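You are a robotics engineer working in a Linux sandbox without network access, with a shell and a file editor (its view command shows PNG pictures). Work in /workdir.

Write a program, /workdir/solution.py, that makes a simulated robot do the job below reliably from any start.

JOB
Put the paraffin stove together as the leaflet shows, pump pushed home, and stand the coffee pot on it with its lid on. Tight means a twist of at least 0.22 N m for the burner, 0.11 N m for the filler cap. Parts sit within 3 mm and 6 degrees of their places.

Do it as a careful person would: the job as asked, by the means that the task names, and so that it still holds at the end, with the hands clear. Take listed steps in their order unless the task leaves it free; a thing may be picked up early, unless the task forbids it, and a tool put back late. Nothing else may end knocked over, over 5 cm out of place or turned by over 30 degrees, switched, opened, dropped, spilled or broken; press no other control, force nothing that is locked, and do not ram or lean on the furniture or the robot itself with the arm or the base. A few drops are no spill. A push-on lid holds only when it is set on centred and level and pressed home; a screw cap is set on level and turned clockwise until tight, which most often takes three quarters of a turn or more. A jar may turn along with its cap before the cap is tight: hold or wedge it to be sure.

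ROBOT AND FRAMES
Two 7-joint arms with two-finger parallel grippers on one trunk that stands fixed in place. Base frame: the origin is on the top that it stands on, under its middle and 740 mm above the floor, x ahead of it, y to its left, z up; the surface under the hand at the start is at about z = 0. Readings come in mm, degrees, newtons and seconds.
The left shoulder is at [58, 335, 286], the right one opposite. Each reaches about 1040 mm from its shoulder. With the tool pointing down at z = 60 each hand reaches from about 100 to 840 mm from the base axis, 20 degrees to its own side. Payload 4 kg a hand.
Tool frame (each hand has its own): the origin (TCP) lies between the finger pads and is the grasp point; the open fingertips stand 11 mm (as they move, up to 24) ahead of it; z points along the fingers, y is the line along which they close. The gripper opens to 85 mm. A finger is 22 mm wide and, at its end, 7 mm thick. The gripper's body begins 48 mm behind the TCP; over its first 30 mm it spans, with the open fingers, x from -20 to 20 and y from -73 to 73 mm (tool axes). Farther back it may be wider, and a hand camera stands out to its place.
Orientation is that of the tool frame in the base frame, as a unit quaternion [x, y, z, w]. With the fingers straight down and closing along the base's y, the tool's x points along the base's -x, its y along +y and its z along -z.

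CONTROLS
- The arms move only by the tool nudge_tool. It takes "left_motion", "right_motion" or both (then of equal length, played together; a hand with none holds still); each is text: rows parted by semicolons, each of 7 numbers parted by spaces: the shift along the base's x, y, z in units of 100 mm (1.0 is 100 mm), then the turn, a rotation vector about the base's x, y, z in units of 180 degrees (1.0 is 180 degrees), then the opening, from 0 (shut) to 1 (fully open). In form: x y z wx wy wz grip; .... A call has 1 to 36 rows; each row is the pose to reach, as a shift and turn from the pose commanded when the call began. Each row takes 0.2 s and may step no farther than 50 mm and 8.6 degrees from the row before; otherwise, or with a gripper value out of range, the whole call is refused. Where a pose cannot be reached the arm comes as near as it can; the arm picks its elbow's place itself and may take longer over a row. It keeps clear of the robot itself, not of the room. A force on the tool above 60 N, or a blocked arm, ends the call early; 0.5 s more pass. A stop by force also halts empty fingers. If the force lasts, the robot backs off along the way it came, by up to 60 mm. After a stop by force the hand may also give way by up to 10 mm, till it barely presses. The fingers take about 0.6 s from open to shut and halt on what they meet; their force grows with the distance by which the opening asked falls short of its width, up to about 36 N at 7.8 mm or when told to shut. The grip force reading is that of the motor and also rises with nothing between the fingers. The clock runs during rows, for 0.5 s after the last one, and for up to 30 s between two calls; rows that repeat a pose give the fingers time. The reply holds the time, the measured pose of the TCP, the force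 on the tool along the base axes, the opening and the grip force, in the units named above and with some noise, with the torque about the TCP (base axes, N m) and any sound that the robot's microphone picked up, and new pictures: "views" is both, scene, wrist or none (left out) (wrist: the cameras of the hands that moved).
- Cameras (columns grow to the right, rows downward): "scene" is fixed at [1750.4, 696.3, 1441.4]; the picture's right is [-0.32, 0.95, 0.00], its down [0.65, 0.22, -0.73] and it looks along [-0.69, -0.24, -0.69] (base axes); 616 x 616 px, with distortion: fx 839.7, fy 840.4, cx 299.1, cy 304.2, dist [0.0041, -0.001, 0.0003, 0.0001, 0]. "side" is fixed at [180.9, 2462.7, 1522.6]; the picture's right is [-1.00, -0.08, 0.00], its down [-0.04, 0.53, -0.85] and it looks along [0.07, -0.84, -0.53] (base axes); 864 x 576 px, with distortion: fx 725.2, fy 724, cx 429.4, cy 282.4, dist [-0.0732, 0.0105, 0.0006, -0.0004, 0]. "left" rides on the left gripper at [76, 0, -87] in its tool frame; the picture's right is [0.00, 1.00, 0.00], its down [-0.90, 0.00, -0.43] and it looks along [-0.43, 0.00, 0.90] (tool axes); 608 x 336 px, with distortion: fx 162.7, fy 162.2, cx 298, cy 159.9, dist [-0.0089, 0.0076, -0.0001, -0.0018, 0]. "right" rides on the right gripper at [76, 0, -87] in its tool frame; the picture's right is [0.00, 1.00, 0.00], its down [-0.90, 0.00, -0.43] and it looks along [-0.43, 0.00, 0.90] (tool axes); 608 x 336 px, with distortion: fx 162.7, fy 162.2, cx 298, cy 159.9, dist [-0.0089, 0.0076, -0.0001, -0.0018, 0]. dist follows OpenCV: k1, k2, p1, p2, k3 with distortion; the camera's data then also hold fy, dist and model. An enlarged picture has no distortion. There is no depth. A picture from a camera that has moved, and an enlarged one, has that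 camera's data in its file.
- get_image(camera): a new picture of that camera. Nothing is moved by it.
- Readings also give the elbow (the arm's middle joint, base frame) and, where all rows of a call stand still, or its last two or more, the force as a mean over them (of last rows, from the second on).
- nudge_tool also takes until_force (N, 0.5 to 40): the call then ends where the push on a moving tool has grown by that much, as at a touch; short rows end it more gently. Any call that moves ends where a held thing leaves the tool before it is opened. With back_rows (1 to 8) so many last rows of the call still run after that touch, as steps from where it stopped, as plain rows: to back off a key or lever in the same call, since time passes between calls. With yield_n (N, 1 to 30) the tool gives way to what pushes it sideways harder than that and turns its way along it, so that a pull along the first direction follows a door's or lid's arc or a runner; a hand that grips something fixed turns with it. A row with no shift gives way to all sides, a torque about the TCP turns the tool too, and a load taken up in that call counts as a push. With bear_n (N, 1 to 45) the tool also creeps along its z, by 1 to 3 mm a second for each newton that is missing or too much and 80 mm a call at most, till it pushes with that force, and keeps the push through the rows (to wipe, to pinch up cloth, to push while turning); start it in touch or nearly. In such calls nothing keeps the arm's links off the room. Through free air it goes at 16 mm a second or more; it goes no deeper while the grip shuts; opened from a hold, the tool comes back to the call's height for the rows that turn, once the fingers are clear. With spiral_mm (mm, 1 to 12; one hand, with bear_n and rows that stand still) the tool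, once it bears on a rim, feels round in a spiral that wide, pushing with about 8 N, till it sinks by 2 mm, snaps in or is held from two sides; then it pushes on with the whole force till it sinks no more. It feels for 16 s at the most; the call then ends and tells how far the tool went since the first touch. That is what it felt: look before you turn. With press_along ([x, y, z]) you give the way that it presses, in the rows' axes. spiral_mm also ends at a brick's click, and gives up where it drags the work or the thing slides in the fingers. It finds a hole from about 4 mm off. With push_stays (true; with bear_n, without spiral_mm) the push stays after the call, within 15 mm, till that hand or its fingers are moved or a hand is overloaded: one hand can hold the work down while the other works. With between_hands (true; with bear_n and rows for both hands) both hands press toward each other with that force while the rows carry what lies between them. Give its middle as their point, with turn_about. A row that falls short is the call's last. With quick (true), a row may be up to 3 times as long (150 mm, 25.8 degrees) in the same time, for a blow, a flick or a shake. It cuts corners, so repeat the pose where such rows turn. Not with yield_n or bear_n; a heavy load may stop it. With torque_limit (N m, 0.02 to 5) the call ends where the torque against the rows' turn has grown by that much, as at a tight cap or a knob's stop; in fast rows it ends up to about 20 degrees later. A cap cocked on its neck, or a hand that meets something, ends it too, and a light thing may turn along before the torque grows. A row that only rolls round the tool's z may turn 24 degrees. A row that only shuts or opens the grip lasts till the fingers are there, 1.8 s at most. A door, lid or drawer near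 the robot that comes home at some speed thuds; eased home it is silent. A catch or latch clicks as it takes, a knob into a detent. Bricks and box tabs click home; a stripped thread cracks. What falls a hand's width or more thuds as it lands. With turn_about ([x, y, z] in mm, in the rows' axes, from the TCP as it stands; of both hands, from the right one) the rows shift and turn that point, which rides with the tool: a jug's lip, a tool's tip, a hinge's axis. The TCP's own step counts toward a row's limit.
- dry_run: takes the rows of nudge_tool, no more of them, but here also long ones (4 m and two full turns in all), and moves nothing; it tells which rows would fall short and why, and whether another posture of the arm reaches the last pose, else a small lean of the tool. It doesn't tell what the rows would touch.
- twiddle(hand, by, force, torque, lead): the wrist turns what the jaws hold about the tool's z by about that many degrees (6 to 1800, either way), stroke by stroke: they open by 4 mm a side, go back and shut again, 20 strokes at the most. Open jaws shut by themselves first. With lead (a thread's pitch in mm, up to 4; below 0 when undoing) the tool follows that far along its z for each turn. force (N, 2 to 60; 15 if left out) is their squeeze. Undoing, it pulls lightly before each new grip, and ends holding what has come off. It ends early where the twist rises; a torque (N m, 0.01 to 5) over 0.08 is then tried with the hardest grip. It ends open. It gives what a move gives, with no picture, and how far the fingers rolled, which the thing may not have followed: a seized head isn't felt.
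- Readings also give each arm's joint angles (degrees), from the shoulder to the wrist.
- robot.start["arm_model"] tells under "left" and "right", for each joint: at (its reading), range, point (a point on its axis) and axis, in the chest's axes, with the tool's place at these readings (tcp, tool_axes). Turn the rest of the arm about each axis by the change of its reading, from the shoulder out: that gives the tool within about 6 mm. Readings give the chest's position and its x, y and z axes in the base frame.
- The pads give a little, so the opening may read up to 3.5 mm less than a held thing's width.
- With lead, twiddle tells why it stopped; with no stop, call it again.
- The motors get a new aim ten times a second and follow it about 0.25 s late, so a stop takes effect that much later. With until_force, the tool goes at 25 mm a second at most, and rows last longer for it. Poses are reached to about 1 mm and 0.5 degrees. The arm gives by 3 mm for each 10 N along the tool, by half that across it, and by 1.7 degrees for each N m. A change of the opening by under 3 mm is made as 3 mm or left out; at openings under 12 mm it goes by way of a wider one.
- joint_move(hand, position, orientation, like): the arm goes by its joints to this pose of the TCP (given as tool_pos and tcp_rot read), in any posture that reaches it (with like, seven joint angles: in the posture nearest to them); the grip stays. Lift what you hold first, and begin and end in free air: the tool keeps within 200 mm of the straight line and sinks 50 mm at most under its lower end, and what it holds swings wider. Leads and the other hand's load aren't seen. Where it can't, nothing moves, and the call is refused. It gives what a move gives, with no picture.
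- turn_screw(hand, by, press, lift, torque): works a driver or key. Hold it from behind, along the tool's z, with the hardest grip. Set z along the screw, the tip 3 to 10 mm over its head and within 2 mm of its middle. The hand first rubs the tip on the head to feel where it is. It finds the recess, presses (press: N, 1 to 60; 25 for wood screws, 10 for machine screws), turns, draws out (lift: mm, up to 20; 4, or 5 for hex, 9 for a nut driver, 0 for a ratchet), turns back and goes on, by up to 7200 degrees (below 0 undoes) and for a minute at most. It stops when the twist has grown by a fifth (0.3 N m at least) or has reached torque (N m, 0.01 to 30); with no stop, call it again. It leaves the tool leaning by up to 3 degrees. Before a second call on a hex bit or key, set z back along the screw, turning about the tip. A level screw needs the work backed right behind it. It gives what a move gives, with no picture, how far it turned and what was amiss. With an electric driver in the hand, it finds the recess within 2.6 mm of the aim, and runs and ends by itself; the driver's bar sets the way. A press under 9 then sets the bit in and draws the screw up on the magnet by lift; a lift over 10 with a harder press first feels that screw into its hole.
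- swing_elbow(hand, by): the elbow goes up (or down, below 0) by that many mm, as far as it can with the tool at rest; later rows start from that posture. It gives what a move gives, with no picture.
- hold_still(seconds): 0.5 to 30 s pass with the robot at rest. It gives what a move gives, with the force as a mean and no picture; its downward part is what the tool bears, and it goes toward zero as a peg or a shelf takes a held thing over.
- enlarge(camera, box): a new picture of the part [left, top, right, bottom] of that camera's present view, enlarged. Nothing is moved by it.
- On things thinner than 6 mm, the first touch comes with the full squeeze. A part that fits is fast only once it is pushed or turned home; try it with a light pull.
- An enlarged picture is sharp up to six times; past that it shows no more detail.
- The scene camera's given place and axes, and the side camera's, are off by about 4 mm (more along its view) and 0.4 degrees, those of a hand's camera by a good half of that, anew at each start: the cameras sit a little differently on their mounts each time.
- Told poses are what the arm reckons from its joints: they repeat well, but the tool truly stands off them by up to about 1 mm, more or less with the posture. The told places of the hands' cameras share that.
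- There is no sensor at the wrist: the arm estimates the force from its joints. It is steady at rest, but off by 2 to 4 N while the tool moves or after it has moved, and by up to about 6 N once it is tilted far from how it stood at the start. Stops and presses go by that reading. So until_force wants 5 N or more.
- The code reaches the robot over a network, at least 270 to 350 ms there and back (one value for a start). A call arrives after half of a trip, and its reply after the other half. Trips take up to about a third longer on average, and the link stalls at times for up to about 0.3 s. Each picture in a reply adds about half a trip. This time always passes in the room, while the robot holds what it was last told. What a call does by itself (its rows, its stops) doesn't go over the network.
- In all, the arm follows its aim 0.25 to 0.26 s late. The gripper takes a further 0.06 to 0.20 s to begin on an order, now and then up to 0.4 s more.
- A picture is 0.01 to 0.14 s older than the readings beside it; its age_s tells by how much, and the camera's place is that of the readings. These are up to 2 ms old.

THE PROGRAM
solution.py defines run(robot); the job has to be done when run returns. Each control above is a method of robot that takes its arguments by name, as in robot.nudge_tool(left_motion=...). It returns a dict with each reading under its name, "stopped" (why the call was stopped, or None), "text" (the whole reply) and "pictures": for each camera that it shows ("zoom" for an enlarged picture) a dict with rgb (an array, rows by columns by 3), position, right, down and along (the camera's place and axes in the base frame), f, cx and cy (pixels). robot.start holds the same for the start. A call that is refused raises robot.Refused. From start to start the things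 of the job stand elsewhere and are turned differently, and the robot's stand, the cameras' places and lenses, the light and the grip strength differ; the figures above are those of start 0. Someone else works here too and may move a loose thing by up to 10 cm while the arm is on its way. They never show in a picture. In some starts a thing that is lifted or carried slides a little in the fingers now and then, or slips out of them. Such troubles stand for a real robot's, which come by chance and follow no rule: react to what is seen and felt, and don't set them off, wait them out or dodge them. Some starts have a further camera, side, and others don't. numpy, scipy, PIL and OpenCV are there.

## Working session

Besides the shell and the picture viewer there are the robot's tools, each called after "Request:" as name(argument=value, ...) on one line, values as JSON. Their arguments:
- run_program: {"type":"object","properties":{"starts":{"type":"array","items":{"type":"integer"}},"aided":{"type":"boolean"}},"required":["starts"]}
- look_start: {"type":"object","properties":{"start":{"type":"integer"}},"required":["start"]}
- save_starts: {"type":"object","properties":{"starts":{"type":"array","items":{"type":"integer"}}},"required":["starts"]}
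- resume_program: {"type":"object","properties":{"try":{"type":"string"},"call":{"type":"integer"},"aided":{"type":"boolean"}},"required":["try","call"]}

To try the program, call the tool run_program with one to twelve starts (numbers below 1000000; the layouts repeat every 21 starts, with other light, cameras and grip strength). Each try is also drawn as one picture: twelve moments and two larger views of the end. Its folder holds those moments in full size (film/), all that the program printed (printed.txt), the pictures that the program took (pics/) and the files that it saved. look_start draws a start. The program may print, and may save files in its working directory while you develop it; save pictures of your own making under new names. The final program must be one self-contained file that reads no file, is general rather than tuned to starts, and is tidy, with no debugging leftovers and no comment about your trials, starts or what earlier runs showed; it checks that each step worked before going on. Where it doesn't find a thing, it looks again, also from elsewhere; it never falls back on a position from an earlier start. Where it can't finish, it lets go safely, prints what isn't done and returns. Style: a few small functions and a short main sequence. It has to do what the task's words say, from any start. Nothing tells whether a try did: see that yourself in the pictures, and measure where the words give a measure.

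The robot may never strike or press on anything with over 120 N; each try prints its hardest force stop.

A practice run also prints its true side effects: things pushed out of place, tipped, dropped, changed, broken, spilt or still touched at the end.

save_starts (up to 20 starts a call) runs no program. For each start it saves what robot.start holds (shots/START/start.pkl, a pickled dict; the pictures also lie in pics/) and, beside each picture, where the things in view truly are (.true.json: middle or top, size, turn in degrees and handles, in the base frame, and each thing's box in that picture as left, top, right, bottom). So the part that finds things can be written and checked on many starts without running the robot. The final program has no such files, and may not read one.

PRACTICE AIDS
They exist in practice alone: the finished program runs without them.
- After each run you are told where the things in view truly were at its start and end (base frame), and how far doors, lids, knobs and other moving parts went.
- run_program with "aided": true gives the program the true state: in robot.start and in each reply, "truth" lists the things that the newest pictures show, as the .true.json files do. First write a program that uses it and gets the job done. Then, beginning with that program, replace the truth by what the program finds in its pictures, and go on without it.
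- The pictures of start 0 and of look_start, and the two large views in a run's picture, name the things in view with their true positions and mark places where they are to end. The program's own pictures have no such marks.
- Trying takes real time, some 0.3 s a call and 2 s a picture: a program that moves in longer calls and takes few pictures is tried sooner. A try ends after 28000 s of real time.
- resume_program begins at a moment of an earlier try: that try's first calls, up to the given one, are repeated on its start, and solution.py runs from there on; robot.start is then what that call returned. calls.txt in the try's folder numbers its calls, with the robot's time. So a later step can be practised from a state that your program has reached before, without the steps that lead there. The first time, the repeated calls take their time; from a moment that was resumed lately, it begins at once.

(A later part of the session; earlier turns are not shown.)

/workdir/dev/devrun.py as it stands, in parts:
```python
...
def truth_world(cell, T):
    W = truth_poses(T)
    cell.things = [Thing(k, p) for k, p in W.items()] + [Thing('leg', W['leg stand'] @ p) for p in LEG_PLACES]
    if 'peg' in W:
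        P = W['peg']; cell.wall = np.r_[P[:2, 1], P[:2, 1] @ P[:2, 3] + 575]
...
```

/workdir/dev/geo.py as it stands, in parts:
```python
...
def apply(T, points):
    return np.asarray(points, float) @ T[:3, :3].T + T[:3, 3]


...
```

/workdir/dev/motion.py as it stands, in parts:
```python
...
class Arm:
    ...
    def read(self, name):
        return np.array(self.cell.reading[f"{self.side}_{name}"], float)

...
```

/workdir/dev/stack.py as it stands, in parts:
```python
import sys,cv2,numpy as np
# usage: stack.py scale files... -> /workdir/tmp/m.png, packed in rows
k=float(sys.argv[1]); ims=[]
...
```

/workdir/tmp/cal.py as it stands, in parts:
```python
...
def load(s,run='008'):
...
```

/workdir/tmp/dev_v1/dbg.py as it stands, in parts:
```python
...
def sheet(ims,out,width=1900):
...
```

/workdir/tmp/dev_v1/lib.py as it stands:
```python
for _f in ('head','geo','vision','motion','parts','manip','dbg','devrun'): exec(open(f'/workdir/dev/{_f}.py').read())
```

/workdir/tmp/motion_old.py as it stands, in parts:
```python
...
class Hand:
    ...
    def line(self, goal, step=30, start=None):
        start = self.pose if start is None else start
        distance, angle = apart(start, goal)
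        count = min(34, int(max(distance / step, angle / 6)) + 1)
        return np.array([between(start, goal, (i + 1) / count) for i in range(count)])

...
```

```bash
cd /workdir; cat dev/main.py dev/a1.py dev/devrun.py dev/dbg.py dev/mock.py dev/mk.sh dev/lib.py dev/truth.py dev/lg.sh
```

```text
# ---------------------------------------------------------------- the job

# A part goes to its seat on its base along the seat's z, of which the last "entry" mm lie in or on the base.
# It may stop "slack" mm short when it is first set on.
Step = namedtuple("Step", "kind base seat entry slack finish holds torque past", defaults=(2, lower, (), 0, 2))
STEPS = [
    Step("pump", "tank", TUBE @ shift(z=27), 67, finish=push_home, holds=socket_holds(SOCKETS[1])),
    Step("filler cap", "tank", FILLER_STUD @ shift(z=78), 10, 7.5, screw_on, socket_holds(*SOCKETS), 0.2),
    Step("spirit cup", "tank", shift(z=90), 14),
    Step("burner", "tank", shift(z=93), 11, 8, screw_on, socket_holds(*SOCKETS), 0.35),
    Step("small cap", "tank", shift(z=137), 14, 6, past=8),
    Step("large cap", "tank", shift(z=137), 22, 6, past=8),
    *(Step("leg", "tank", socket @ shift(z=20), 38, 4, past=6) for socket in SOCKETS),
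    Step("ring", "tank", shift(z=176), 9, 4, past=6),
    Step("pot", "ring", shift(z=8), 3, 5, past=6),
    Step("lid", "pot", shift(z=81), 11, 12, press_lid, past=6),
]


def fetch(cell, thing, step):
    """Gets the part into a hand that can fit it. Gives that hand."""
    for _ in range(3):
        hand, grasp, tool, spot = choose(cell, thing, step)
        pick(hand, thing, grasp, tool)
        if spot is None:
            return hand
        set_down(hand, spot)
    raise Failed(f"the {thing.kind} can't be got hold of in the right way")


def assemble(cell, step):
    thing = cell.the(step.kind)
    install(fetch(cell, thing, step), step)
def find_burner(cell):
    burner = cell.the('burner'); views = []
    hand = min(cell.hands, key=lambda h: abs(norm(h.shoulder[:2] - burner.middle[:2]) - 450)); hand.other.park()
    for slant in (10, 40):
        if hand.go_see(burner.middle, 230, slant, views, [burner]): views.append(hand.zoom(burner.corners, 20))
    c = frame(burner.middle)
    locate(cell, burner, views, burner.pose, product(grid(6, 6, 4), turns(Z, 180, 5)), (3, 3, 2, 3, 3, 5), c)
    burner.rest_at(burner.pose)
def run(robot):
    global LAX
    LAX = True
    robot = begin(robot); cell = Cell(robot)
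    k, T = layout_of(robot.start); truth_world(cell, T)
    for h in cell.hands: calibrate(h)
    find_burner(cell)
    for step in STEPS:
        log('######', step.kind)
        try: assemble(cell, step)
        except Failed as e:
            print('FAILED', step.kind, e); log('FAILED', e); return
    for h in cell.hands: h.park()
# ---- development only
LOG = None
def log(*a):
    print(*a, file=LOG, flush=True)
LAX = False
class Counted:
    def __init__(self, robot):
        self.robot, self.n, self.start, self.Refused, self.t0 = robot, 0, robot.start, robot.Refused, time.process_time()
    def __getattr__(self, name):
        def call(**a):
            self.n += 1
            try: r = getattr(self.robot, name)(**a)
            except self.Refused as e:
                log(f'#{self.n} {name} REFUSED {e}'); raise
            sides = [s for s in ('left', 'right') if f'{s}_motion' in a or a.get('hand') == s]
            opts = {k: v for k, v in a.items() if k not in ('left_motion', 'right_motion', 'position', 'orientation', 'like', 'hand')}
            extra = [l for l in r.get('text', '').split('\n') if l and not l.startswith(('time:', 'left_', 'right_', 'chest ', 'head pan', 'hardest press', 'stops so far', 'left joints allow', 'right joints allow', 'truth'))]
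            if name == 'enlarge': extra = []
            if name == 'dry_run': sides, extra = [], extra[:2]
            log(f'#{self.n} t={r.get("time")} {name} {opts or ""}', *[f'{s[0].upper()} p={r[s + "_tool_pos"]} F={r[s + "_contact_force"]} T={r[s + "_ft_torque"]} w={r[s + "_opening"]}' + (f' q={np.round(r[s + "_joint angles"]).astype(int).tolist()}' if name == 'joint_move' else '') for s in sides], ' | '.join(extra)[:420])
            return r
        return call
def at(t, dx=0, z=0, dyaw=0): return shift(t['centre'][0], t['centre'][1], z) @ turn(Z, t['yaw'] + dyaw) @ shift(dx)
def truth_poses(T):
    W = {}
    for t in T:
        n = t['name']
        simple = {'spirit cup': 'spirit cup', 'small burner cap': 'small cap', 'large burner cap': 'large cap', 'filler cap': 'filler cap', 'burner peg': 'peg', 'pot ring': 'ring', 'coffee pot lid': 'lid', 'copper coffee pot': 'pot', 'stove leaflet': 'leaflet'}
        if n in simple: W[simple[n]] = at(t)
        elif n == 'stove tank': W['tank'] = at(t, 2.5)
        elif n == 'pump plunger': W['pump'] = at(t, -48, 20, -90) @ turn(Y, 90); W['pump rest'] = at(t, 0, 0, -90)
        elif n == 'burner': W['burner'] = frame(t['centre']) @ turn(Y, t['tilt']) @ shift(z=-29)
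        elif n == 'leg stand': W['leg stand'] = at(t, 0, 0, -90)
    if 'leg stand' not in W:
        L = [t for t in T if t['name'] == 'stove leg']; t = dict(L[0], centre=np.mean([l['centre'] for l in L], 0)); W['leg stand'] = at(t, 6)
    return W
def layout_of(start):
    A = pickle.load(open('/workdir/tmp/allth.pkl', 'rb'))
    k = min(A, key=lambda k: sum(norm(np.subtract(t['centre'], A[k][t['name']]['centre'])) if t['name'] in A[k] else 100 for t in start['truth'] if t['name'] != 'stove leg'))
    return k, list(A[k].values())
def truth_world(cell, T):
    W = truth_poses(T)
    cell.things = [Thing(k, p) for k, p in W.items()] + [Thing('leg', W['leg stand'] @ p) for p in LEG_PLACES]
    if 'peg' in W:
        P = W['peg']; cell.wall = np.r_[P[:2, 1], P[:2, 1] @ P[:2, 3] + 575]
def save(cell, name):
    robot = cell.robot; cell.robot = None; pics = cell.reading.pop('pictures', None)
    pickle.dump(cell, open(f'ck_{name}_{robot.n}.pkl', 'wb')); cell.robot = robot
    log(f'==== checkpoint {name} call {robot.n} cpu {time.process_time() - robot.t0:.0f}')
def restore(robot, pattern):
    f = sorted(glob.glob('/workdir/runs/' + pattern))[-1]
    cell = pickle.load(open(f, 'rb')); cell.robot = robot; robot.n = int(f.split('_')[-1][:-4]); cell.reading.update(robot.start)
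    for h in cell.hands:
        if not hasattr(h, 'aim'): h.aim = h.pose
    return cell
def begin(robot):
    global LOG
    import __main__
    for c in (Cell, Hand, Arm, Thing, Shape, View):
        c.__module__ = '__main__'; setattr(__main__, c.__name__, c)
    LOG = open('log.txt', 'w')
    return Counted(robot)
SHOT = [0]
def keep(name, views, items):
    SHOT[0] += 1
    with open('fits.pkl', 'ab') as f:
        pickle.dump(dict(n=SHOT[0], kind=name, pose=items[0][1], pieces=len(items[0][0].pieces), views=[dict(told=v.told, mount=v.mount.copy(), f=v.f, centre=v.centre, blockers=[(s.pieces, p) for s, p in v.blockers if len(s.pieces) < 12]) for v in views]), f)
    sheet([overlay(v, items) for v in views], f'fit{SHOT[0]:03d}_{name.replace(" ", "_")}.jpg')
import json,pickle,glob,os,sys,time
from PIL import Image
import warnings; warnings.filterwarnings('ignore',message='Gimbal')
np.set_printoptions(precision=2,suppress=True,linewidth=200)
def loadpic(p):
    d=json.load(open(p+'.json')); d={k:(np.array(v) if isinstance(v,list) else v) for k,v in d.items()}; d['rgb']=np.array(Image.open(p+'.png').convert('RGB')); return d
def overlay(view,items,k=1.0,crop=False):
    im=cv2.resize(np.ascontiguousarray(view.rgb[:,:,::-1]),None,fx=k,fy=k,interpolation=cv2.INTER_CUBIC)
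    allp=[]
    for shape,pose in items:
        t=Trace(shape,pose,view,1)
        if not len(t.local): continue
        m=t.residuals(pose,0.4)[1]; allp.append(t.pixels)
        for p,mm in zip(t.pixels,m):
            cv2.circle(im,tuple(np.int32(((p+.5)*k-.5)*16)),10,(0,255,0) if mm>.4 else (255,0,255),-1,cv2.LINE_AA,4)
    if crop and allp:
        p=np.vstack(allp)*k; a=np.maximum(p.min(0)-20,0).astype(int); b=(p.max(0)+20).astype(int); im=im[a[1]:b[1],a[0]:b[0]]
    return np.ascontiguousarray(im[::-1,::-1])
def sheet(ims,out,width=1900):
    rows=[[]];w=0
    for im in ims:
        if w+im.shape[1]>width and rows[-1]: rows.append([]);w=0
        rows[-1].append(im);w+=im.shape[1]
    W=max(sum(i.shape[1] for i in r) for r in rows)
    M=np.zeros((sum(max(i.shape[0] for i in r) for r in rows),W,3),np.uint8);y=0
    for r in rows:
        x=0
        for i in r: M[y:y+i.shape[0],x:x+i.shape[1]]=i;x+=i.shape[1]
        y+=max(i.shape[0] for i in r)
    cv2.imwrite(out,M)
def show(T):
    return f"{T[:3,3].round(2)} ypr {Rot.from_matrix(T[:3,:3]).as_euler('ZYX',degrees=True).round(2)}"
def fitshape(make,par,free,pose,views,spread,mount=None,iters=4,reach=2.0,sd=2.0):
    from scipy.spatial import cKDTree
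    par=dict(par)
    for it in range(iters):
        s=make(**par); pose,sc=refine(s,pose,views,spread,reach if it==0 else 1.0,mount)
        disp=[]
        for k in free:
            q=dict(par);q[k]+=0.02; s2=make(**q); d,i=cKDTree(s2.points).query(s.points); D=(s2.points[i]-s.points)/0.02; D[d>0.08]=0; disp.append(D)
        tree=cKDTree(s.points)
        n=len(free); sp=np.r_[spread,np.multiply([3,3,3,.3,.3,.3],mount is not None)]*np.tile([1,1,1]+[np.pi/180]*3,2)+1e-7
        H=np.diag(np.r_[1/sp**2,np.full(n,1/sd**2)]);b=np.zeros(12+n)
        sig=max(0.25,0.9*0.65**it)
        for v in views:
            t=Trace(s,pose,v,2.5)
            if not len(t.local): continue
            gap,m=t.residuals(pose,sig); Jp,Jc=t.slopes(pose); idx=tree.query(t.local)[1]
            J=np.c_[Jp,Jc,np.array([(Jp[:,:3]*D[idx]).sum(1) for D in disp]).T]
            w=t.weight*m/(m+.2)/(3*t.scale*.3)**2
            H+=J.T@(J*w[:,None]);b+=J.T@(w*gap)
        st=np.linalg.solve(H,b); pose=twisted(pose,st[:6])
        if mount is not None: mount[:]=twisted(mount,st[6:12])
        for k,d in zip(free,st[12:]): par[k]+=d
    sdv=np.sqrt(np.diag(np.linalg.inv(H)))[12:]
    print('score',round(sc,3),show(pose)); print(' '.join(f'{k}={par[k]:.2f}({e:.2f})' for k,e in zip(free,sdv)))
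    return par,pose
# kinematic mock: python3 dev/mock.py [layouts]
import sys
exec(open('/workdir/dev/lib.py').read())
import io
A=pickle.load(open('/workdir/tmp/allth.pkl','rb'))
class Mock:
    class Refused(Exception): pass
    def __init__(s,k):
        s.start=pickle.load(open(f'/workdir/shots/{k}/start.pkl','rb')); s.n=0; s.stop=False
    def put(s,h,q,w=None):
        T=h.forward(q[None])[2][0]
        r={f'{h.side}_tool_pos':T[:3,3],f'{h.side}_tcp_rot':Rot.from_matrix(T[:3,:3]).as_quat(),f'{h.side}_joint angles':q*h.signs,'stopped':None}
        if w is not None: r[f'{h.side}_opening']=w
        return r
    def hand(s,side): return [h for h in s.cell.hands if h.side==side][0]
    def joint_move(s,hand,position,like,orientation):
        h=s.hand(hand); s.n+=1; return s.put(h,np.array(like)*h.signs)
    def nudge_tool(s,**a):
        side='left' if 'left_motion' in a else 'right'; h=s.hand(side); v=np.array(a[side+'_motion'].split(';')[-1].split(),float)
        T=frame(h.aim[:3,3]+100*v[:3],Rot.from_rotvec(v[3:6]*np.pi).as_matrix()@h.aim[:3,:3]); q=h.inverse(T[None])[0]
        if not np.isfinite(h.strain(q[None])[0]): print('      row out of range',side,q.round())
        return s.put(h,q,v[6]*85 if v[6]>0 else s.width.get(side,0))
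    def twiddle(s,hand,**a): return dict(stopped='tight')
def _close(hand,thing,tool,grasp,_c=close_on):
    hand.cell.robot.width[hand.side]=grasp.width; _c(hand,thing,tool,grasp)
close_on=_close
def locate(cell,thing,views,guess,*a,**k): thing.pose=guess; return True
def refine(shape,pose,*a,**k): return pose,1
def among_things(c,t,v): return v
def keep(*a): pass
class FV:
    def __init__(s,h): s.told=h.pose@h.camera; s.mount=np.eye(4)
Hand.zoom=lambda h,*a: FV(h)
_gs=Hand.go_see
def gs(h,point,distance,slant,seen=(),ignored=(),across=0*X,busy=None):
    ok=_gs(h,point,distance,slant,seen,ignored,across,busy); r=unit((h.pose@h.camera)[:3,3]-point)
    if across.any(): NOTE.append(f'[{np.degrees(np.arccos(r[2])):.0f},{abs(r@across):.1f}]' if ok else '[NO VIEW]')
    return ok
Hand.go_see=gs
NOTE=[]
_rt=Arm.route
def rt(h,goal):
    w=_rt(h,goal)
    if w is None and os.environ.get('V'):
        ob=h.cell.obstacles(extra=h.other.body_points()); ends=np.array([h.posture,goal])
        print('   no route',NOTE[-3:],h.side,ends.round().astype(int).tolist(),'gaps',h.clearance(ends,ob,load=True).round(),'other',h.other.posture.round().astype(int))
    return w
Arm.route=rt
def log(*a):
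    if a[0]=='plan': NOTE.append(f'{a[2][0].upper()}{a[3]}'+('' if a[-1] is None else '>'))
for k in ([int(a) for a in sys.argv[1:]] or range(21)):
    t0=time.time(); robot=Mock(k); robot.width={}; cell=robot.cell=Cell(robot)
    T=list(A[k].values())
    truth_world(cell,T); NOTE.clear()
    try:
        for h in cell.hands: calibrate(h)
        for step in STEPS:
            NOTE.append('| '+step.kind[:4])
            try: assemble(cell,step)
            except Failed as e:
                NOTE.append(f'FAILED({e})')
                for h in cell.hands: h.held=None
                t=cell.the(step.kind); b=cell.the(step.base); t.rest_at(b.pose@step.seat)
                if step.base=='tank' and step.kind!='ring': b.shape=b.shape.joined(t.shape,step.seat); cell.things.remove(t)
                for h in cell.hands: cell.reading.update(robot.put(h,np.array([0,-5,0,60,0,105,0.]),85)); h.duty=None; h.aim=h.pose; h.grip=85
    except Failed as e: NOTE.append(f'ABORT({e})')
    print(k,f'{time.time()-t0:.0f}s',robot.n,' '.join(NOTE),flush=True)
cd /workdir/dev; for f in head geo vision motion parts look plan manip main; do cat $f.py; echo; echo; done > ../solution.py; cat dbg.py devrun.py $1 >> ../solution.py
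for _f in ('head','geo','vision','motion','parts','look','plan','manip','main','dbg','devrun'): exec(compile(open(f'/workdir/dev/{_f}.py').read(),_f+'.py','exec'))
def truth_world(cell, T):
    """dev only: obstacles from a table of true places"""
    def at(t,dx=0,z=0,dyaw=0): return shift(t['centre'][0],t['centre'][1],z)@turn(Z,t['yaw']+dyaw)@shift(dx)
    W={}
    for k,t in T.items():
        n=t['name']
        if n=='stove tank': W['tank']=(m_tank(R=81.7,z0=19,z1=49.7,R2=75.7,z2=62),at(t,2.5))
        elif n=='pump plunger': W['pump']=(m_pump(),at(t,-48,20,-90)); W['rest']=(m_rest(),at(t,0,0,-90))
        elif n=='spirit cup': W['cup']=(m_cup(),at(t))
        elif n=='small burner cap': W['small']=(m_small(),at(t))
        elif n=='large burner cap': W['large']=(m_large(),at(t))
        elif n=='filler cap': W['filler']=(m_filler(),at(t))
        elif n=='burner peg': W['peg']=(m_peg(),at(t))
        elif n=='pot ring': W['ring']=(m_ring(),at(t))
        elif n=='coffee pot lid': W['lid']=(m_lid(),at(t))
        elif n=='copper coffee pot': W['pot']=(Shape([lathe((60,0),(60,30),(42,92)),box(-100,100,-8,8,20,92)]),at(t))
        elif n=='burner': W['burner']=(Shape([lathe((30,0),(30,55))]),at(t))
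        elif n=='stove leg': W[k]=(m_leg(),at(t,25,16))
        elif n=='leg stand': W['stand']=(m_stand(),at(t))
        elif n=='stove leaflet': W['leaflet']=(Shape([np.vstack([box(-210,210,-97,97,0,1),box(-210,210,0,60,264,265)])],step=6),at(t))
    W={k:Thing(k,*v) for k,v in W.items()}
    cell.things=list(W.values())
    if 'burner peg' in T:
        P=at(T['burner peg']); cell.wall=np.r_[P[:2,1],P[:2,1]@P[:2,3]+575]
    return W
# lg.sh run [pattern to drop]
grep -v "^#[0-9]" /workdir/runs/$1/log.txt | grep -v "${2:-zzzz}" | sed 's/ypr//g; s/  */ /g; s/\[ /[/g; s/ \]/]/g' | cut -c1-${W:-110}
```

```bash
cd /workdir; ls runs/019_start7 | tail -20; ls runs/019_start7/pics | tail; cat tmp/mock_a.txt tmp/mock_b.txt | cut -c1-420
```

```text
fit068_leg.jpg
fit069_tank.jpg
fit070_leg.jpg
fit071_tank.jpg
fit072_leg.jpg
fit073_tank.jpg
fit074_leg.jpg
fit075_ring.jpg
fit076_tank.jpg
fit077_ring.jpg
fit078_tank.jpg
fit079_ring.jpg
fit080_tank.jpg
fit081_ring.jpg
fit082_pot.jpg
fits.pkl
log.txt
pics
printed.txt
solution.py
546_zoom.json
546_zoom.png
547_zoom.json
547_zoom.png
548_zoom.json
548_zoom.png
549_zoom.json
549_zoom.png
556_zoom.json
556_zoom.png
0 25s 156 | pump R8.2 [35,0.3] [25,0.0] | fill L6.4> L2.0 [65,0.0] [65,0.0] | spir R0.5 [65,0.2] | burn L16.3> L3.2 [55,0.0] [35,0.3] | smal R1.0 [65,0.3] | larg R1.1 [65,0.3] | leg L0.7 [55,0.0] | leg L0.4 [55,0.2] | leg L0.3 [55,0.2] | ring L0.5 [55,0.0] | pot L0.7 [35,0.1] | lid L0.5 [65,0.2]
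1 53s 150 | pump R2.8 [65,0.3] [75,0.4] | fill L5.1 [45,0.5] [35,0.4] | spir R1.1 [NO VIEW] [35,0.1] | burn L9.5> L3.1 [45,0.6] [55,0.7] | smal R1.3 [65,0.0] | larg R0.6 [75,0.8] | leg L0.4 [55,0.0] | leg L1.1 [55,0.0] | leg L1.6 [45,0.5] | ring L1.8 [75,0.5] | pot L0.7 [75,0.3] | lid L0.5 [65,0.0]
2 23s 147 | pump Linf FAILED(neither hand can take the pump to its place) | fill L4.8 [45,0.4] [35,0.3] | spir R1.3 [65,0.4] | burn L10.7> L3.7 [45,0.3] [45,0.3] | smal L1.0 [65,0.1] | larg L0.6 [75,0.6] | leg R0.5 [55,0.1] | leg L1.0 [55,0.1] | leg L0.6 [55,0.1] | ring L0.5 [75,0.2] | pot L1.3 [75,0.1] | lid L0.5 [75,0.1]
3 37s 169 | pump L1.8 [55,0.4] [45,0.3] | fill R4.2 [65,0.1] [65,0.1] | spir L0.5 [65,0.1] | burn L9.3> R3.0 [55,0.1] [65,0.1] | smal L1.5 [65,0.1] | larg R1.2 [65,0.1] | leg R0.4 [55,0.1] | leg R0.4 [55,0.6] | leg R0.4 [55,0.1] | ring L0.5 [45,0.3] | pot L0.7 [75,0.1] | lid L0.5 [65,0.1]
4 52s 145 | pump Linf FAILED(neither hand can take the pump to its place) | fill R5.8> L2.2 [65,0.0] [65,0.0] | spir R1.1 [65,0.1] | burn R7.7> L2.0 [55,0.0] [65,0.0] | smal L1.7 [65,0.2] | larg L0.6 [65,0.0] | leg L1.0 [55,0.0] | leg L0.4 [55,0.2] | leg L0.3 [55,0.4] | ring L0.5 [75,0.0] | pot L0.7 [75,0.5] | lid L1.1 [75,0.2]
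5 39s 152 | pump R2.2 [25,0.3] [45,0.6] | fill L2.0 [65,0.1] [65,0.1] | spir R0.5 [75,0.6] | burn L26.2> L2.2 [55,0.1] [35,0.2] | smal R1.0 [65,0.1] | larg R0.6 [65,0.3] | leg L0.8 [55,0.1] | leg L0.5 [55,0.1] | leg L0.3 [55,0.3] | ring L0.5 [75,0.1] | pot L0.7 [75,0.4] | lid L0.5 [65,0.4]
6 42s 150 | pump R3.9 [55,0.0] [55,0.0] | fill R3.2 [65,0.4] [65,0.4] | spir R0.5 [65,0.1] | burn L8.8> R2.2 [65,0.1] [65,0.1] | smal R1.4 [65,0.1] | larg R0.7 [65,0.4] | leg L0.4 [55,0.1] | leg L2.4 [55,0.0] | leg L0.3 [55,0.3] | ring L0.5 [75,0.1] | pot L0.7 [75,0.1] | lid L0.5 [65,0.1]
      row out of range left [-27.   2.   0. 141.  -0.  37.  87.]
      row out of range left [-27.   2.   0. 141.  -0.  37.  87.]
8 32s 144 | pump R2.1 [55,0.6] [65,0.5] | fill Linf FAILED(neither hand can take the filler cap to its place) | spir R1.0 [75,0.6] | burn L14.5> L7.7 [55,0.1] [55,0.5] | smal R1.7 [65,0.1] | larg L1.5 [65,0.3] | leg L0.8 [55,0.1] | leg L0.6 [55,0.1] | leg L2.4 [35,0.1] | ring L0.5 [45,0.4] | pot L0.7 [75,0.1] | lid L0.5 [65,0.1]
9 31s 146 | pump R3.5 [55,0.1] [55,0.1] | fill R2.4 [65,0.0] [65,0.0] | spir R2.4 [65,0.5] | burn R14.3> L2.1 [55,0.0] [65,0.0] | smal R1.0 [65,0.0] | larg R0.6 [65,0.0] | leg L0.4 [55,0.2] | leg L0.4 [55,0.2] | leg L0.3 [55,0.4] | ring L0.5 [55,0.0] | pot L7.9> L0.7 [75,0.0] | lid L0.5 [65,0.0]
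10 40s 174 | pump R5.3 [55,0.0] [55,0.3] | fill R3.1 [55,0.7] [55,0.7] | spir R0.7 [65,0.1] | burn L12.8> R2.3 [55,0.5] [55,0.5] | smal L1.7 [65,0.1] | larg L0.6 [45,0.7] | leg L1.8 [55,0.1] | leg L0.4 [55,0.1] | leg L0.3 [55,0.1] | ring R1.7 [55,0.2] | pot R0.7 [75,0.1] | lid L0.5 [65,0.3]
11 17s 140 | pump L3.1 [55,0.1] [55,0.1] | fill R3.1 [65,0.1] [65,0.1] | spir R0.5 [75,0.6] | burn L7.1 [55,0.1] [65,0.2] | smal L1.0 [65,0.1] | larg L0.6 [65,0.1] | leg L1.0 [55,0.6] | leg L0.4 [55,0.1] | leg L0.3 [55,0.3] | ring L0.5 [75,0.2] | pot R0.7 [55,0.1] | lid R0.5 [75,0.7]
12 35s 162 | pump R2.0 [65,0.1] [65,0.1] | fill L2.8 [65,0.1] [65,0.1] | spir R0.5 [65,0.1] | burn L11.1> R1.9 [55,0.7] [55,0.5] | smal R1.0 [65,0.1] | larg L0.6 [65,0.1] | leg L0.4 [55,0.1] | leg L0.4 [55,0.5] | leg L0.3 [55,0.1] | ring L0.5 [55,0.3] | pot R15.8> L0.7 [75,0.1] | lid L0.5 [65,0.3]
13 31s 140 | pump L9.1 [55,0.1] [55,0.1] | fill R2.0 [65,0.3] [65,0.3] | spir R0.5 [65,0.2] | burn R26.1> L2.1 [55,0.0] [65,0.0] | smal R1.7 [65,0.0] | larg R0.7 [65,0.3] | leg L0.7 [55,0.4] | leg R0.4 [55,0.0] | leg R0.3 [55,0.2] | ring L0.5 [75,0.6] | pot Linf FAILED(neither hand can take the pot to its place) | lid L1.1 [65,0.1]
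14 29s 150 | pump R6.9 [55,0.1] [25,0.1] | fill R5.9 [65,0.2] [65,0.2] | spir R0.5 [65,0.0] | burn L8.7> L2.2 [55,0.0] [55,0.6] | smal L1.0 [65,0.2] | larg L0.6 [65,0.2] | leg L1.4 [55,0.2] | leg L0.5 [55,0.4] | leg L0.3 [55,0.0] | ring L0.5 [35,0.4] | pot L0.7 [75,0.7] | lid R0.5 [65,0.4]
15 52s 145 | pump R2.5 [65,0.5] [55,0.5] | fill Linf FAILED(neither hand can take the filler cap to its place) | spir R1.1 [65,0.4] | burn L11.3> L2.3 [55,0.1] [45,0.1] | smal L1.7 [45,0.3] | larg L0.8 [65,0.1] | leg L1.3 [55,0.3] | leg L0.4 [55,0.6] | leg L1.2 [55,0.0] | ring L0.6 [35,0.4] | pot L0.7 [75,0.6] | lid L0.5 [65,0.3]
16 63s 169 | pump R4.3 [45,0.3] [45,0.4] | fill R7.6> L3.6 [65,0.1] [65,0.1] | spir R0.5 [65,0.1] | burn L14.8> L2.0 [55,0.1] [45,0.1] | smal L1.0 [65,0.1] | larg L0.6 [65,0.1] | leg L1.6 [55,0.3] | leg L0.4 [55,0.3] | leg L0.5 [55,0.1] | ring L0.5 [35,0.4] | pot L0.7 [75,0.2] | lid L0.5 [65,0.3]
17 32s 134 | pump Linf FAILED(neither hand can take the pump to its place) | fill R3.2 [55,0.0] [65,0.2] | spir L0.5 [65,0.0] | burn L11.6> R2.7 [55,0.6] [55,0.6] | smal R1.3 [65,0.2] | larg L0.6 [75,0.5] | leg L1.0 [55,0.0] | leg R0.4 [55,0.2] | leg L0.3 [55,0.0] | ring R0.5 [35,0.3] | pot R0.7 [75,0.5] | lid L0.5 [65,0.0]
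18 36s 134 | pump Linf FAILED(neither hand can take the pump to its place) | fill L5.7 [55,0.1] [65,0.1] | spir L1.2 [65,0.2] | burn R10.9> L2.2 [35,0.5] [35,0.2] | smal L1.0 [65,0.1] | larg L0.7 [65,0.3] | leg R1.1 [NO VIEW] [NO VIEW] [NO VIEW] | leg R1.2 [55,0.0] | leg L0.9 [55,0.6] | ring L0.5 [75,0.8] | pot L1.0 [75,0.4] | lid L0.5 [65,0.3]
19 14s 149 | pump L2.4 [55,0.1] [55,0.1] | fill R3.1 [65,0.1] [65,0.1] | spir R0.5 [65,0.3] | burn L5.0 [55,0.1] [65,0.2] | smal R1.3 [65,0.1] | larg R0.6 [65,0.1] | leg R4.3 [55,0.1] | leg L0.4 [55,0.1] | leg L0.3 [55,0.3] | ring L0.5 [55,0.1] | pot R0.7 [75,0.2] | lid L0.5 [65,0.3]
20 24s 150 | pump Linf FAILED(neither hand can take the pump to its place) | fill L6.0 [55,0.0] [45,0.0] | spir L0.5 [65,0.0] | burn R10.0> L3.4 [45,0.2] [65,0.2] | smal L1.0 [65,0.0] | larg L0.6 [65,0.0] | leg L0.4 [55,0.0] | leg L0.4 [55,0.0] | leg L0.3 [55,0.2] | ring L0.5 [45,0.4] | pot L1.3 [75,0.4] | lid L0.5 [65,0.2]
```

View /workdir/runs/019_start7/fit082_pot.jpg

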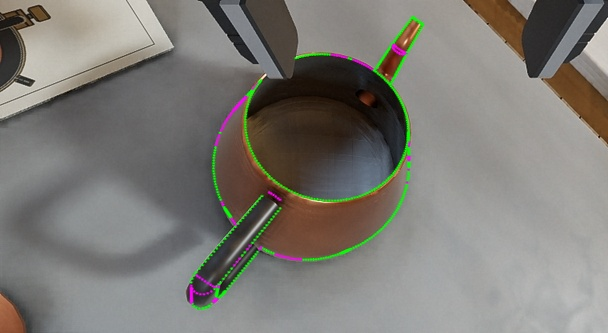

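View /workdir/runs/019_start7/film.png

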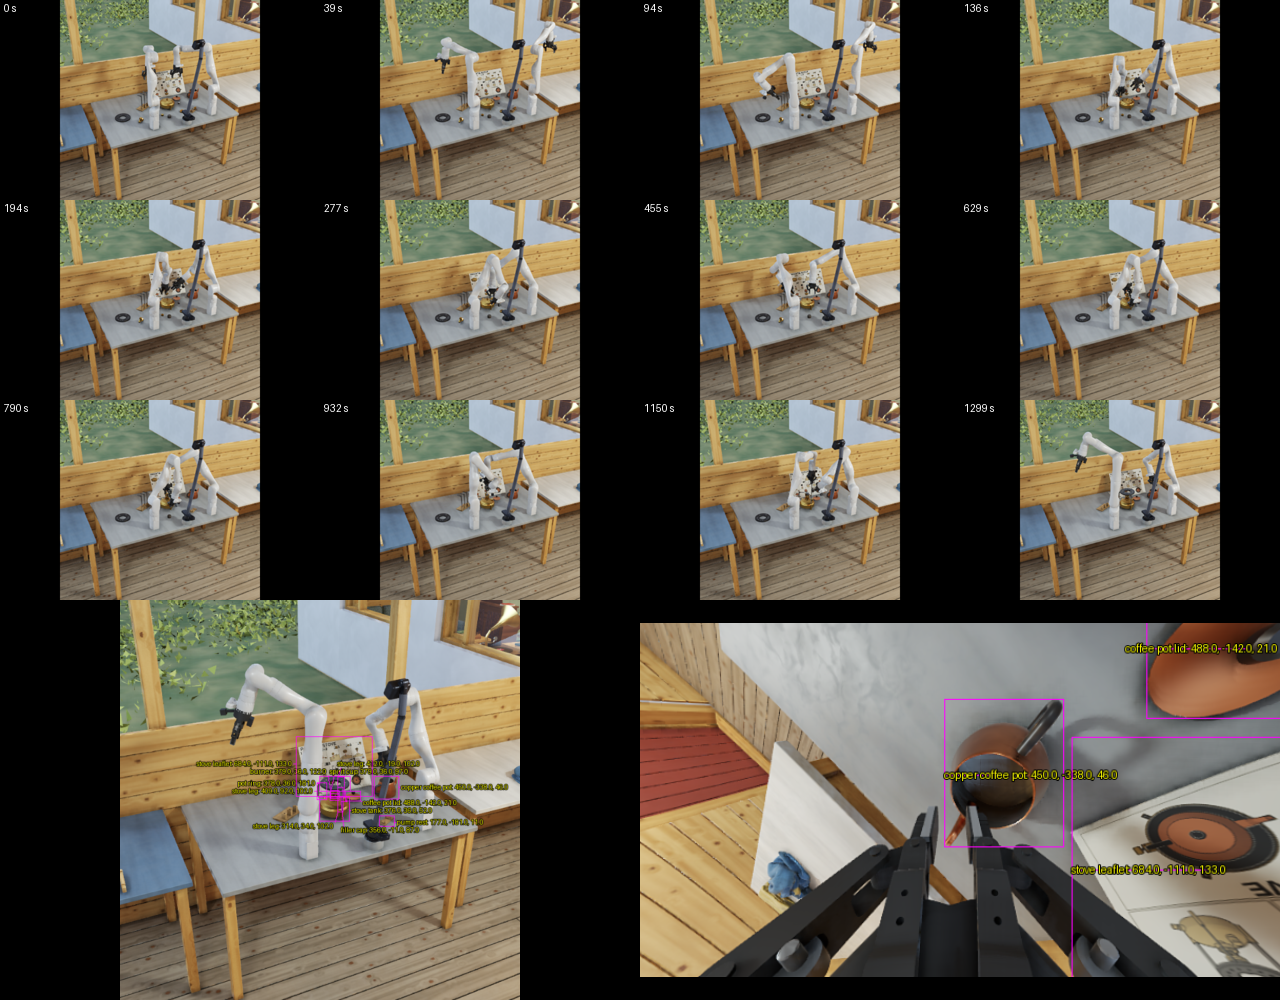

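```bash
cd /workdir; grep -n "twiddle {" runs/019_start7/log.txt | cut -c1-520 | sed -n '7,10p;20,24p'; cat runs/019_start7/printed.txt | tail -5; head -c 1500 runs/019_start7/calls.txt | tail -c 400; ls runs/019_start7 | grep -v fit
```

```text
197:#153 t=386.5 twiddle {'by': 120, 'lead': 1.5, 'torque': 0.2, 'force': 20} R p=[356.0, -11.6, 106.2] F=[-0.7, -0.7, 0.4] T=[0.12, -0.04, 0.0] w=39.2 fingers rolled: 120.0 | strokes: 2
200:#155 t=400.0 twiddle {'by': 120, 'lead': 1.5, 'torque': 0.2, 'force': 20} R p=[355.6, -11.9, 106.1] F=[-0.6, -0.5, -0.5] T=[0.07, -0.13, 0.01] w=40.9 fingers rolled: 120.0 | strokes: 2
203:#157 t=417.7 twiddle {'by': 120, 'lead': 1.5, 'torque': 0.2, 'force': 20} R p=[354.7, -11.6, 105.6] F=[0.0, 0.1, -0.9] T=[-0.09, 0.04, -0.06] w=40.9 fingers rolled: 22.0 | strokes: 2 | stopped: the twist at the wrist rose to the torque asked for
206:#159 t=431.7 twiddle {'by': 120, 'lead': 1.5, 'torque': 0.2, 'force': 20} R p=[355.4, -12.1, 105.5] F=[-0.2, 0.3, -0.3] T=[-0.04, 0.08, 0.14] w=40.9 fingers rolled: 2.0 | strokes: 2 | stopped: the twist at the wrist rose to the torque asked for
350:#269 t=758.3 twiddle {'by': 120, 'lead': 1.5, 'torque': 0.35, 'force': 20} R p=[379.0, 35.7, 149.0] F=[-0.2, -0.3, -0.1] T=[0.02, 0.05, -0.11] w=70.7 fingers rolled: 120.0 | strokes: 2
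353:#271 t=771.8 twiddle {'by': 120, 'lead': 1.5, 'torque': 0.35, 'force': 20} R p=[378.8, 35.7, 149.3] F=[-0.8, -1.0, -0.7] T=[0.07, 0.06, -0.01] w=70.0 fingers rolled: 120.0 | strokes: 2
356:#273 t=790.3 twiddle {'by': 120, 'lead': 1.5, 'torque': 0.35, 'force': 20} R p=[378.6, 35.6, 148.6] F=[0.9, -1.6, -0.5] T=[0.09, 0.07, -0.05] w=70.4 fingers rolled: 31.0 | strokes: 2 | stopped: the twist at the wrist rose to the torque asked for
359:#275 t=803.5 twiddle {'by': 120, 'lead': 1.5, 'torque': 0.35, 'force': 20} R p=[378.5, 35.7, 148.3] F=[0.3, -1.8, -0.7] T=[0.11, 0.23, -0.03] w=70.0 fingers rolled: 1.0 | strokes: 2 | stopped: the twist at the wrist rose to the torque asked for
FAILED pot the pot is not where it was
35.2 s enlarge
56 135.8 s enlarge
57 136.4 s enlarge
58 136.9 s enlarge
59 140.1 s nudge_tool
60 141.6 s nudge_tool
61 145.2 s joint_move
62 148.7 s joint_move
63 150.0 s nudge_tool
64 152.1 s nudge_tool
65 153.5 s nudge_tool
66 154.8 s nudge_tool
67 155.2 s enlarge
68 155.8 s enlarge
69 157.8 s nudge_tool
70 158.1 s enlarge
71 158.7 s enlarge
72 160.7 s nudge_tool
73 165.6 s nudge_tool
74 166.9 scalls.txt
film
film.png
log.txt
pics
printed.txt
solution.py
```

```bash
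cd /workdir; cat > tmp/plan_view.py <<'EOF'
exec(open('/workdir/dev/lib.py').read())
A=pickle.load(open('/workdir/tmp/allth.pkl','rb'))
ims=[]
for k in map(int,sys.argv[1:]):
    class C: pass
    c=C(); c.wall=None; truth_world(c,list(A[k].values()))
    im=np.full((620,620,3),255,np.uint8); S=0.5
    px=lambda p: np.int32(np.c_[310-S*np.atleast_2d(p)[:,1],480-S*np.atleast_2d(p)[:,0]])
    for t in c.things:
        for piece in t.shape.pieces:
            cv2.polylines(im,[cv2.convexHull(px(apply(t.pose,piece)))],True,(0,0,200) if t.kind in('tank','pump') else (90,90,90),1)
        cv2.putText(im,t.kind[:6],tuple(px(t.middle)[0]),0,0.35,(200,0,0))
    for y in (335,-335,0): cv2.circle(im,tuple(px(np.array([58*(y!=0),y]))[0]),26,(0,150,0),2)
    if c.wall is not None:
        n=c.wall[:2]; p=n*c.wall[2]; d=np.array([-n[1],n[0]]); a,b=px(np.array([p-2000*d,p+2000*d])); cv2.line(im,tuple(a),tuple(b),(0,100,200),2)
    cv2.putText(im,str(k),(5,20),0,0.7,(0,0,0),2); ims.append(im)
sheet(ims,'/workdir/tmp/m.png')
EOF
python3 tmp/plan_view.py 2 4 17 18 20 8
```

```text
(no output)
```

View /workdir/tmp/m.png

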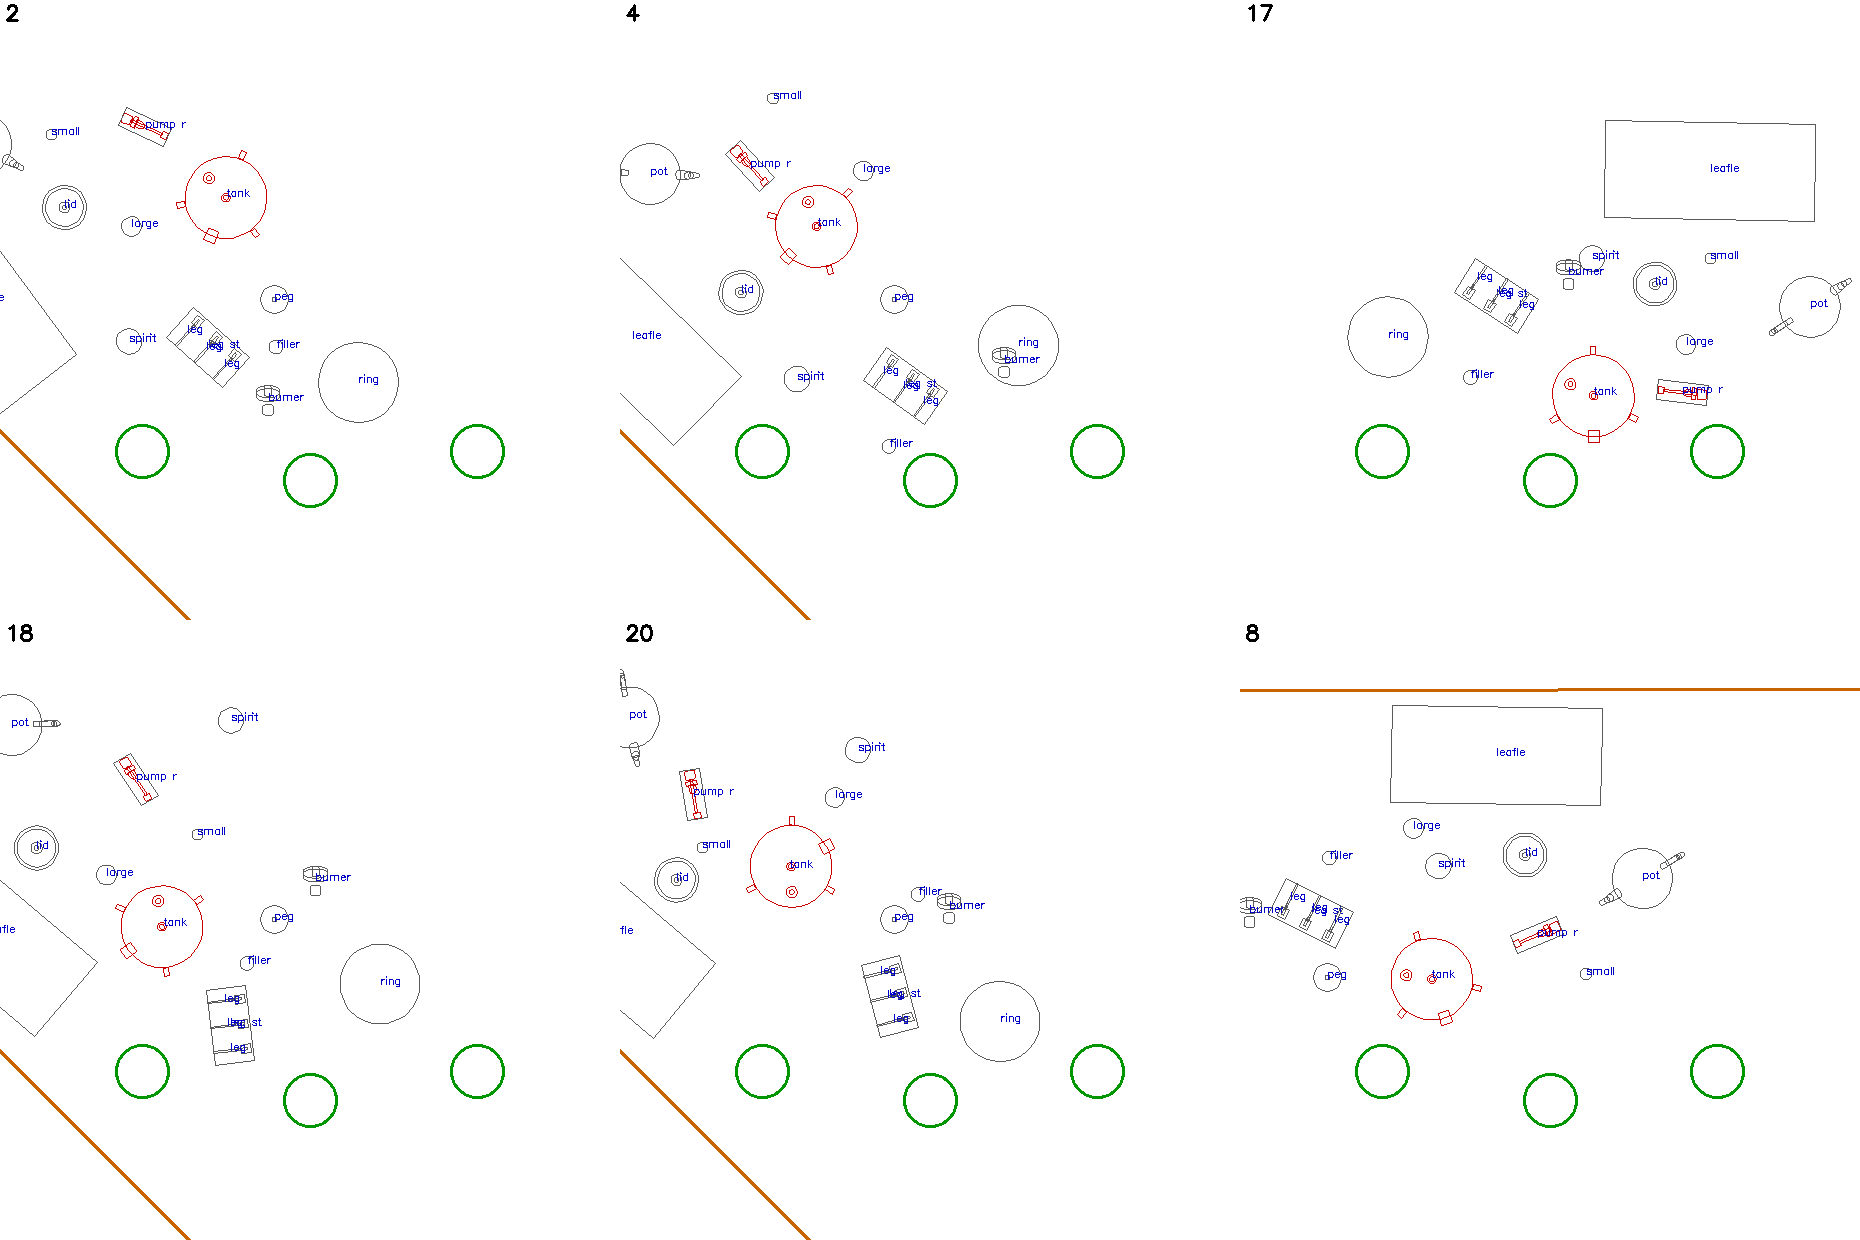

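```bash
cd /workdir; sed -i 's/S=0.5/S=0.36/; s/480-S/420-S/; s/),26,/),19,/' tmp/plan_view.py; python3 tmp/plan_view.py 13 9 12 15 0 5; python3 - <<'EOF'
import pickle,numpy as np
A=pickle.load(open('/workdir/tmp/allth.pkl','rb'))
for k in (9,12,13): print(k,[(n,t['centre'],t.get('yaw')) for n,t in A[k].items() if 'pot' in n and 'ring' not in n])
print(A[9]['copper coffee pot']); print(A[9]['stove tank']); print(A[9]['coffee pot lid'])
EOF
```

```text
9 [('copper coffee pot', [872.0, 91.0, 46.0], 171.0), ('coffee pot lid', [658.0, 106.0, 21.0], 14.0)]
12 [('copper coffee pot', [960.0, -34.0, 46.0], 94.0), ('coffee pot lid', [668.0, 59.0, 21.0], 121.0)]
13 [('copper coffee pot', [1002.0, -1.0, 46.0], 78.0), ('coffee pot lid', [750.0, 105.0, 21.0], -6.0)]
{'name': 'copper coffee pot', 'centre': [872.0, 91.0, 46.0], 'size': [199.0, 120.0, 92.0], 'yaw': 171.0, 'tilt': 0, 'foot_top_z': [0.0, 92.0], 'box': [275, 230, 312, 267]}
{'name': 'stove tank', 'centre': [447.0, -33.0, 52.0], 'size': [193.0, 177.0, 104.0], 'yaw': -16.0, 'tilt': 0, 'foot_top_z': [0.0, 104.0], 'box': [183, 71, 271, 163]}
{'name': 'coffee pot lid', 'centre': [658.0, 106.0, 21.0], 'size': [88.0, 88.0, 41.0], 'yaw': 14.0, 'tilt': 0, 'foot_top_z': [0.0, 41.0], 'handles': [[658.0, 106.0, 34.0]], 'box': [283, 180, 313, 206]}
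```

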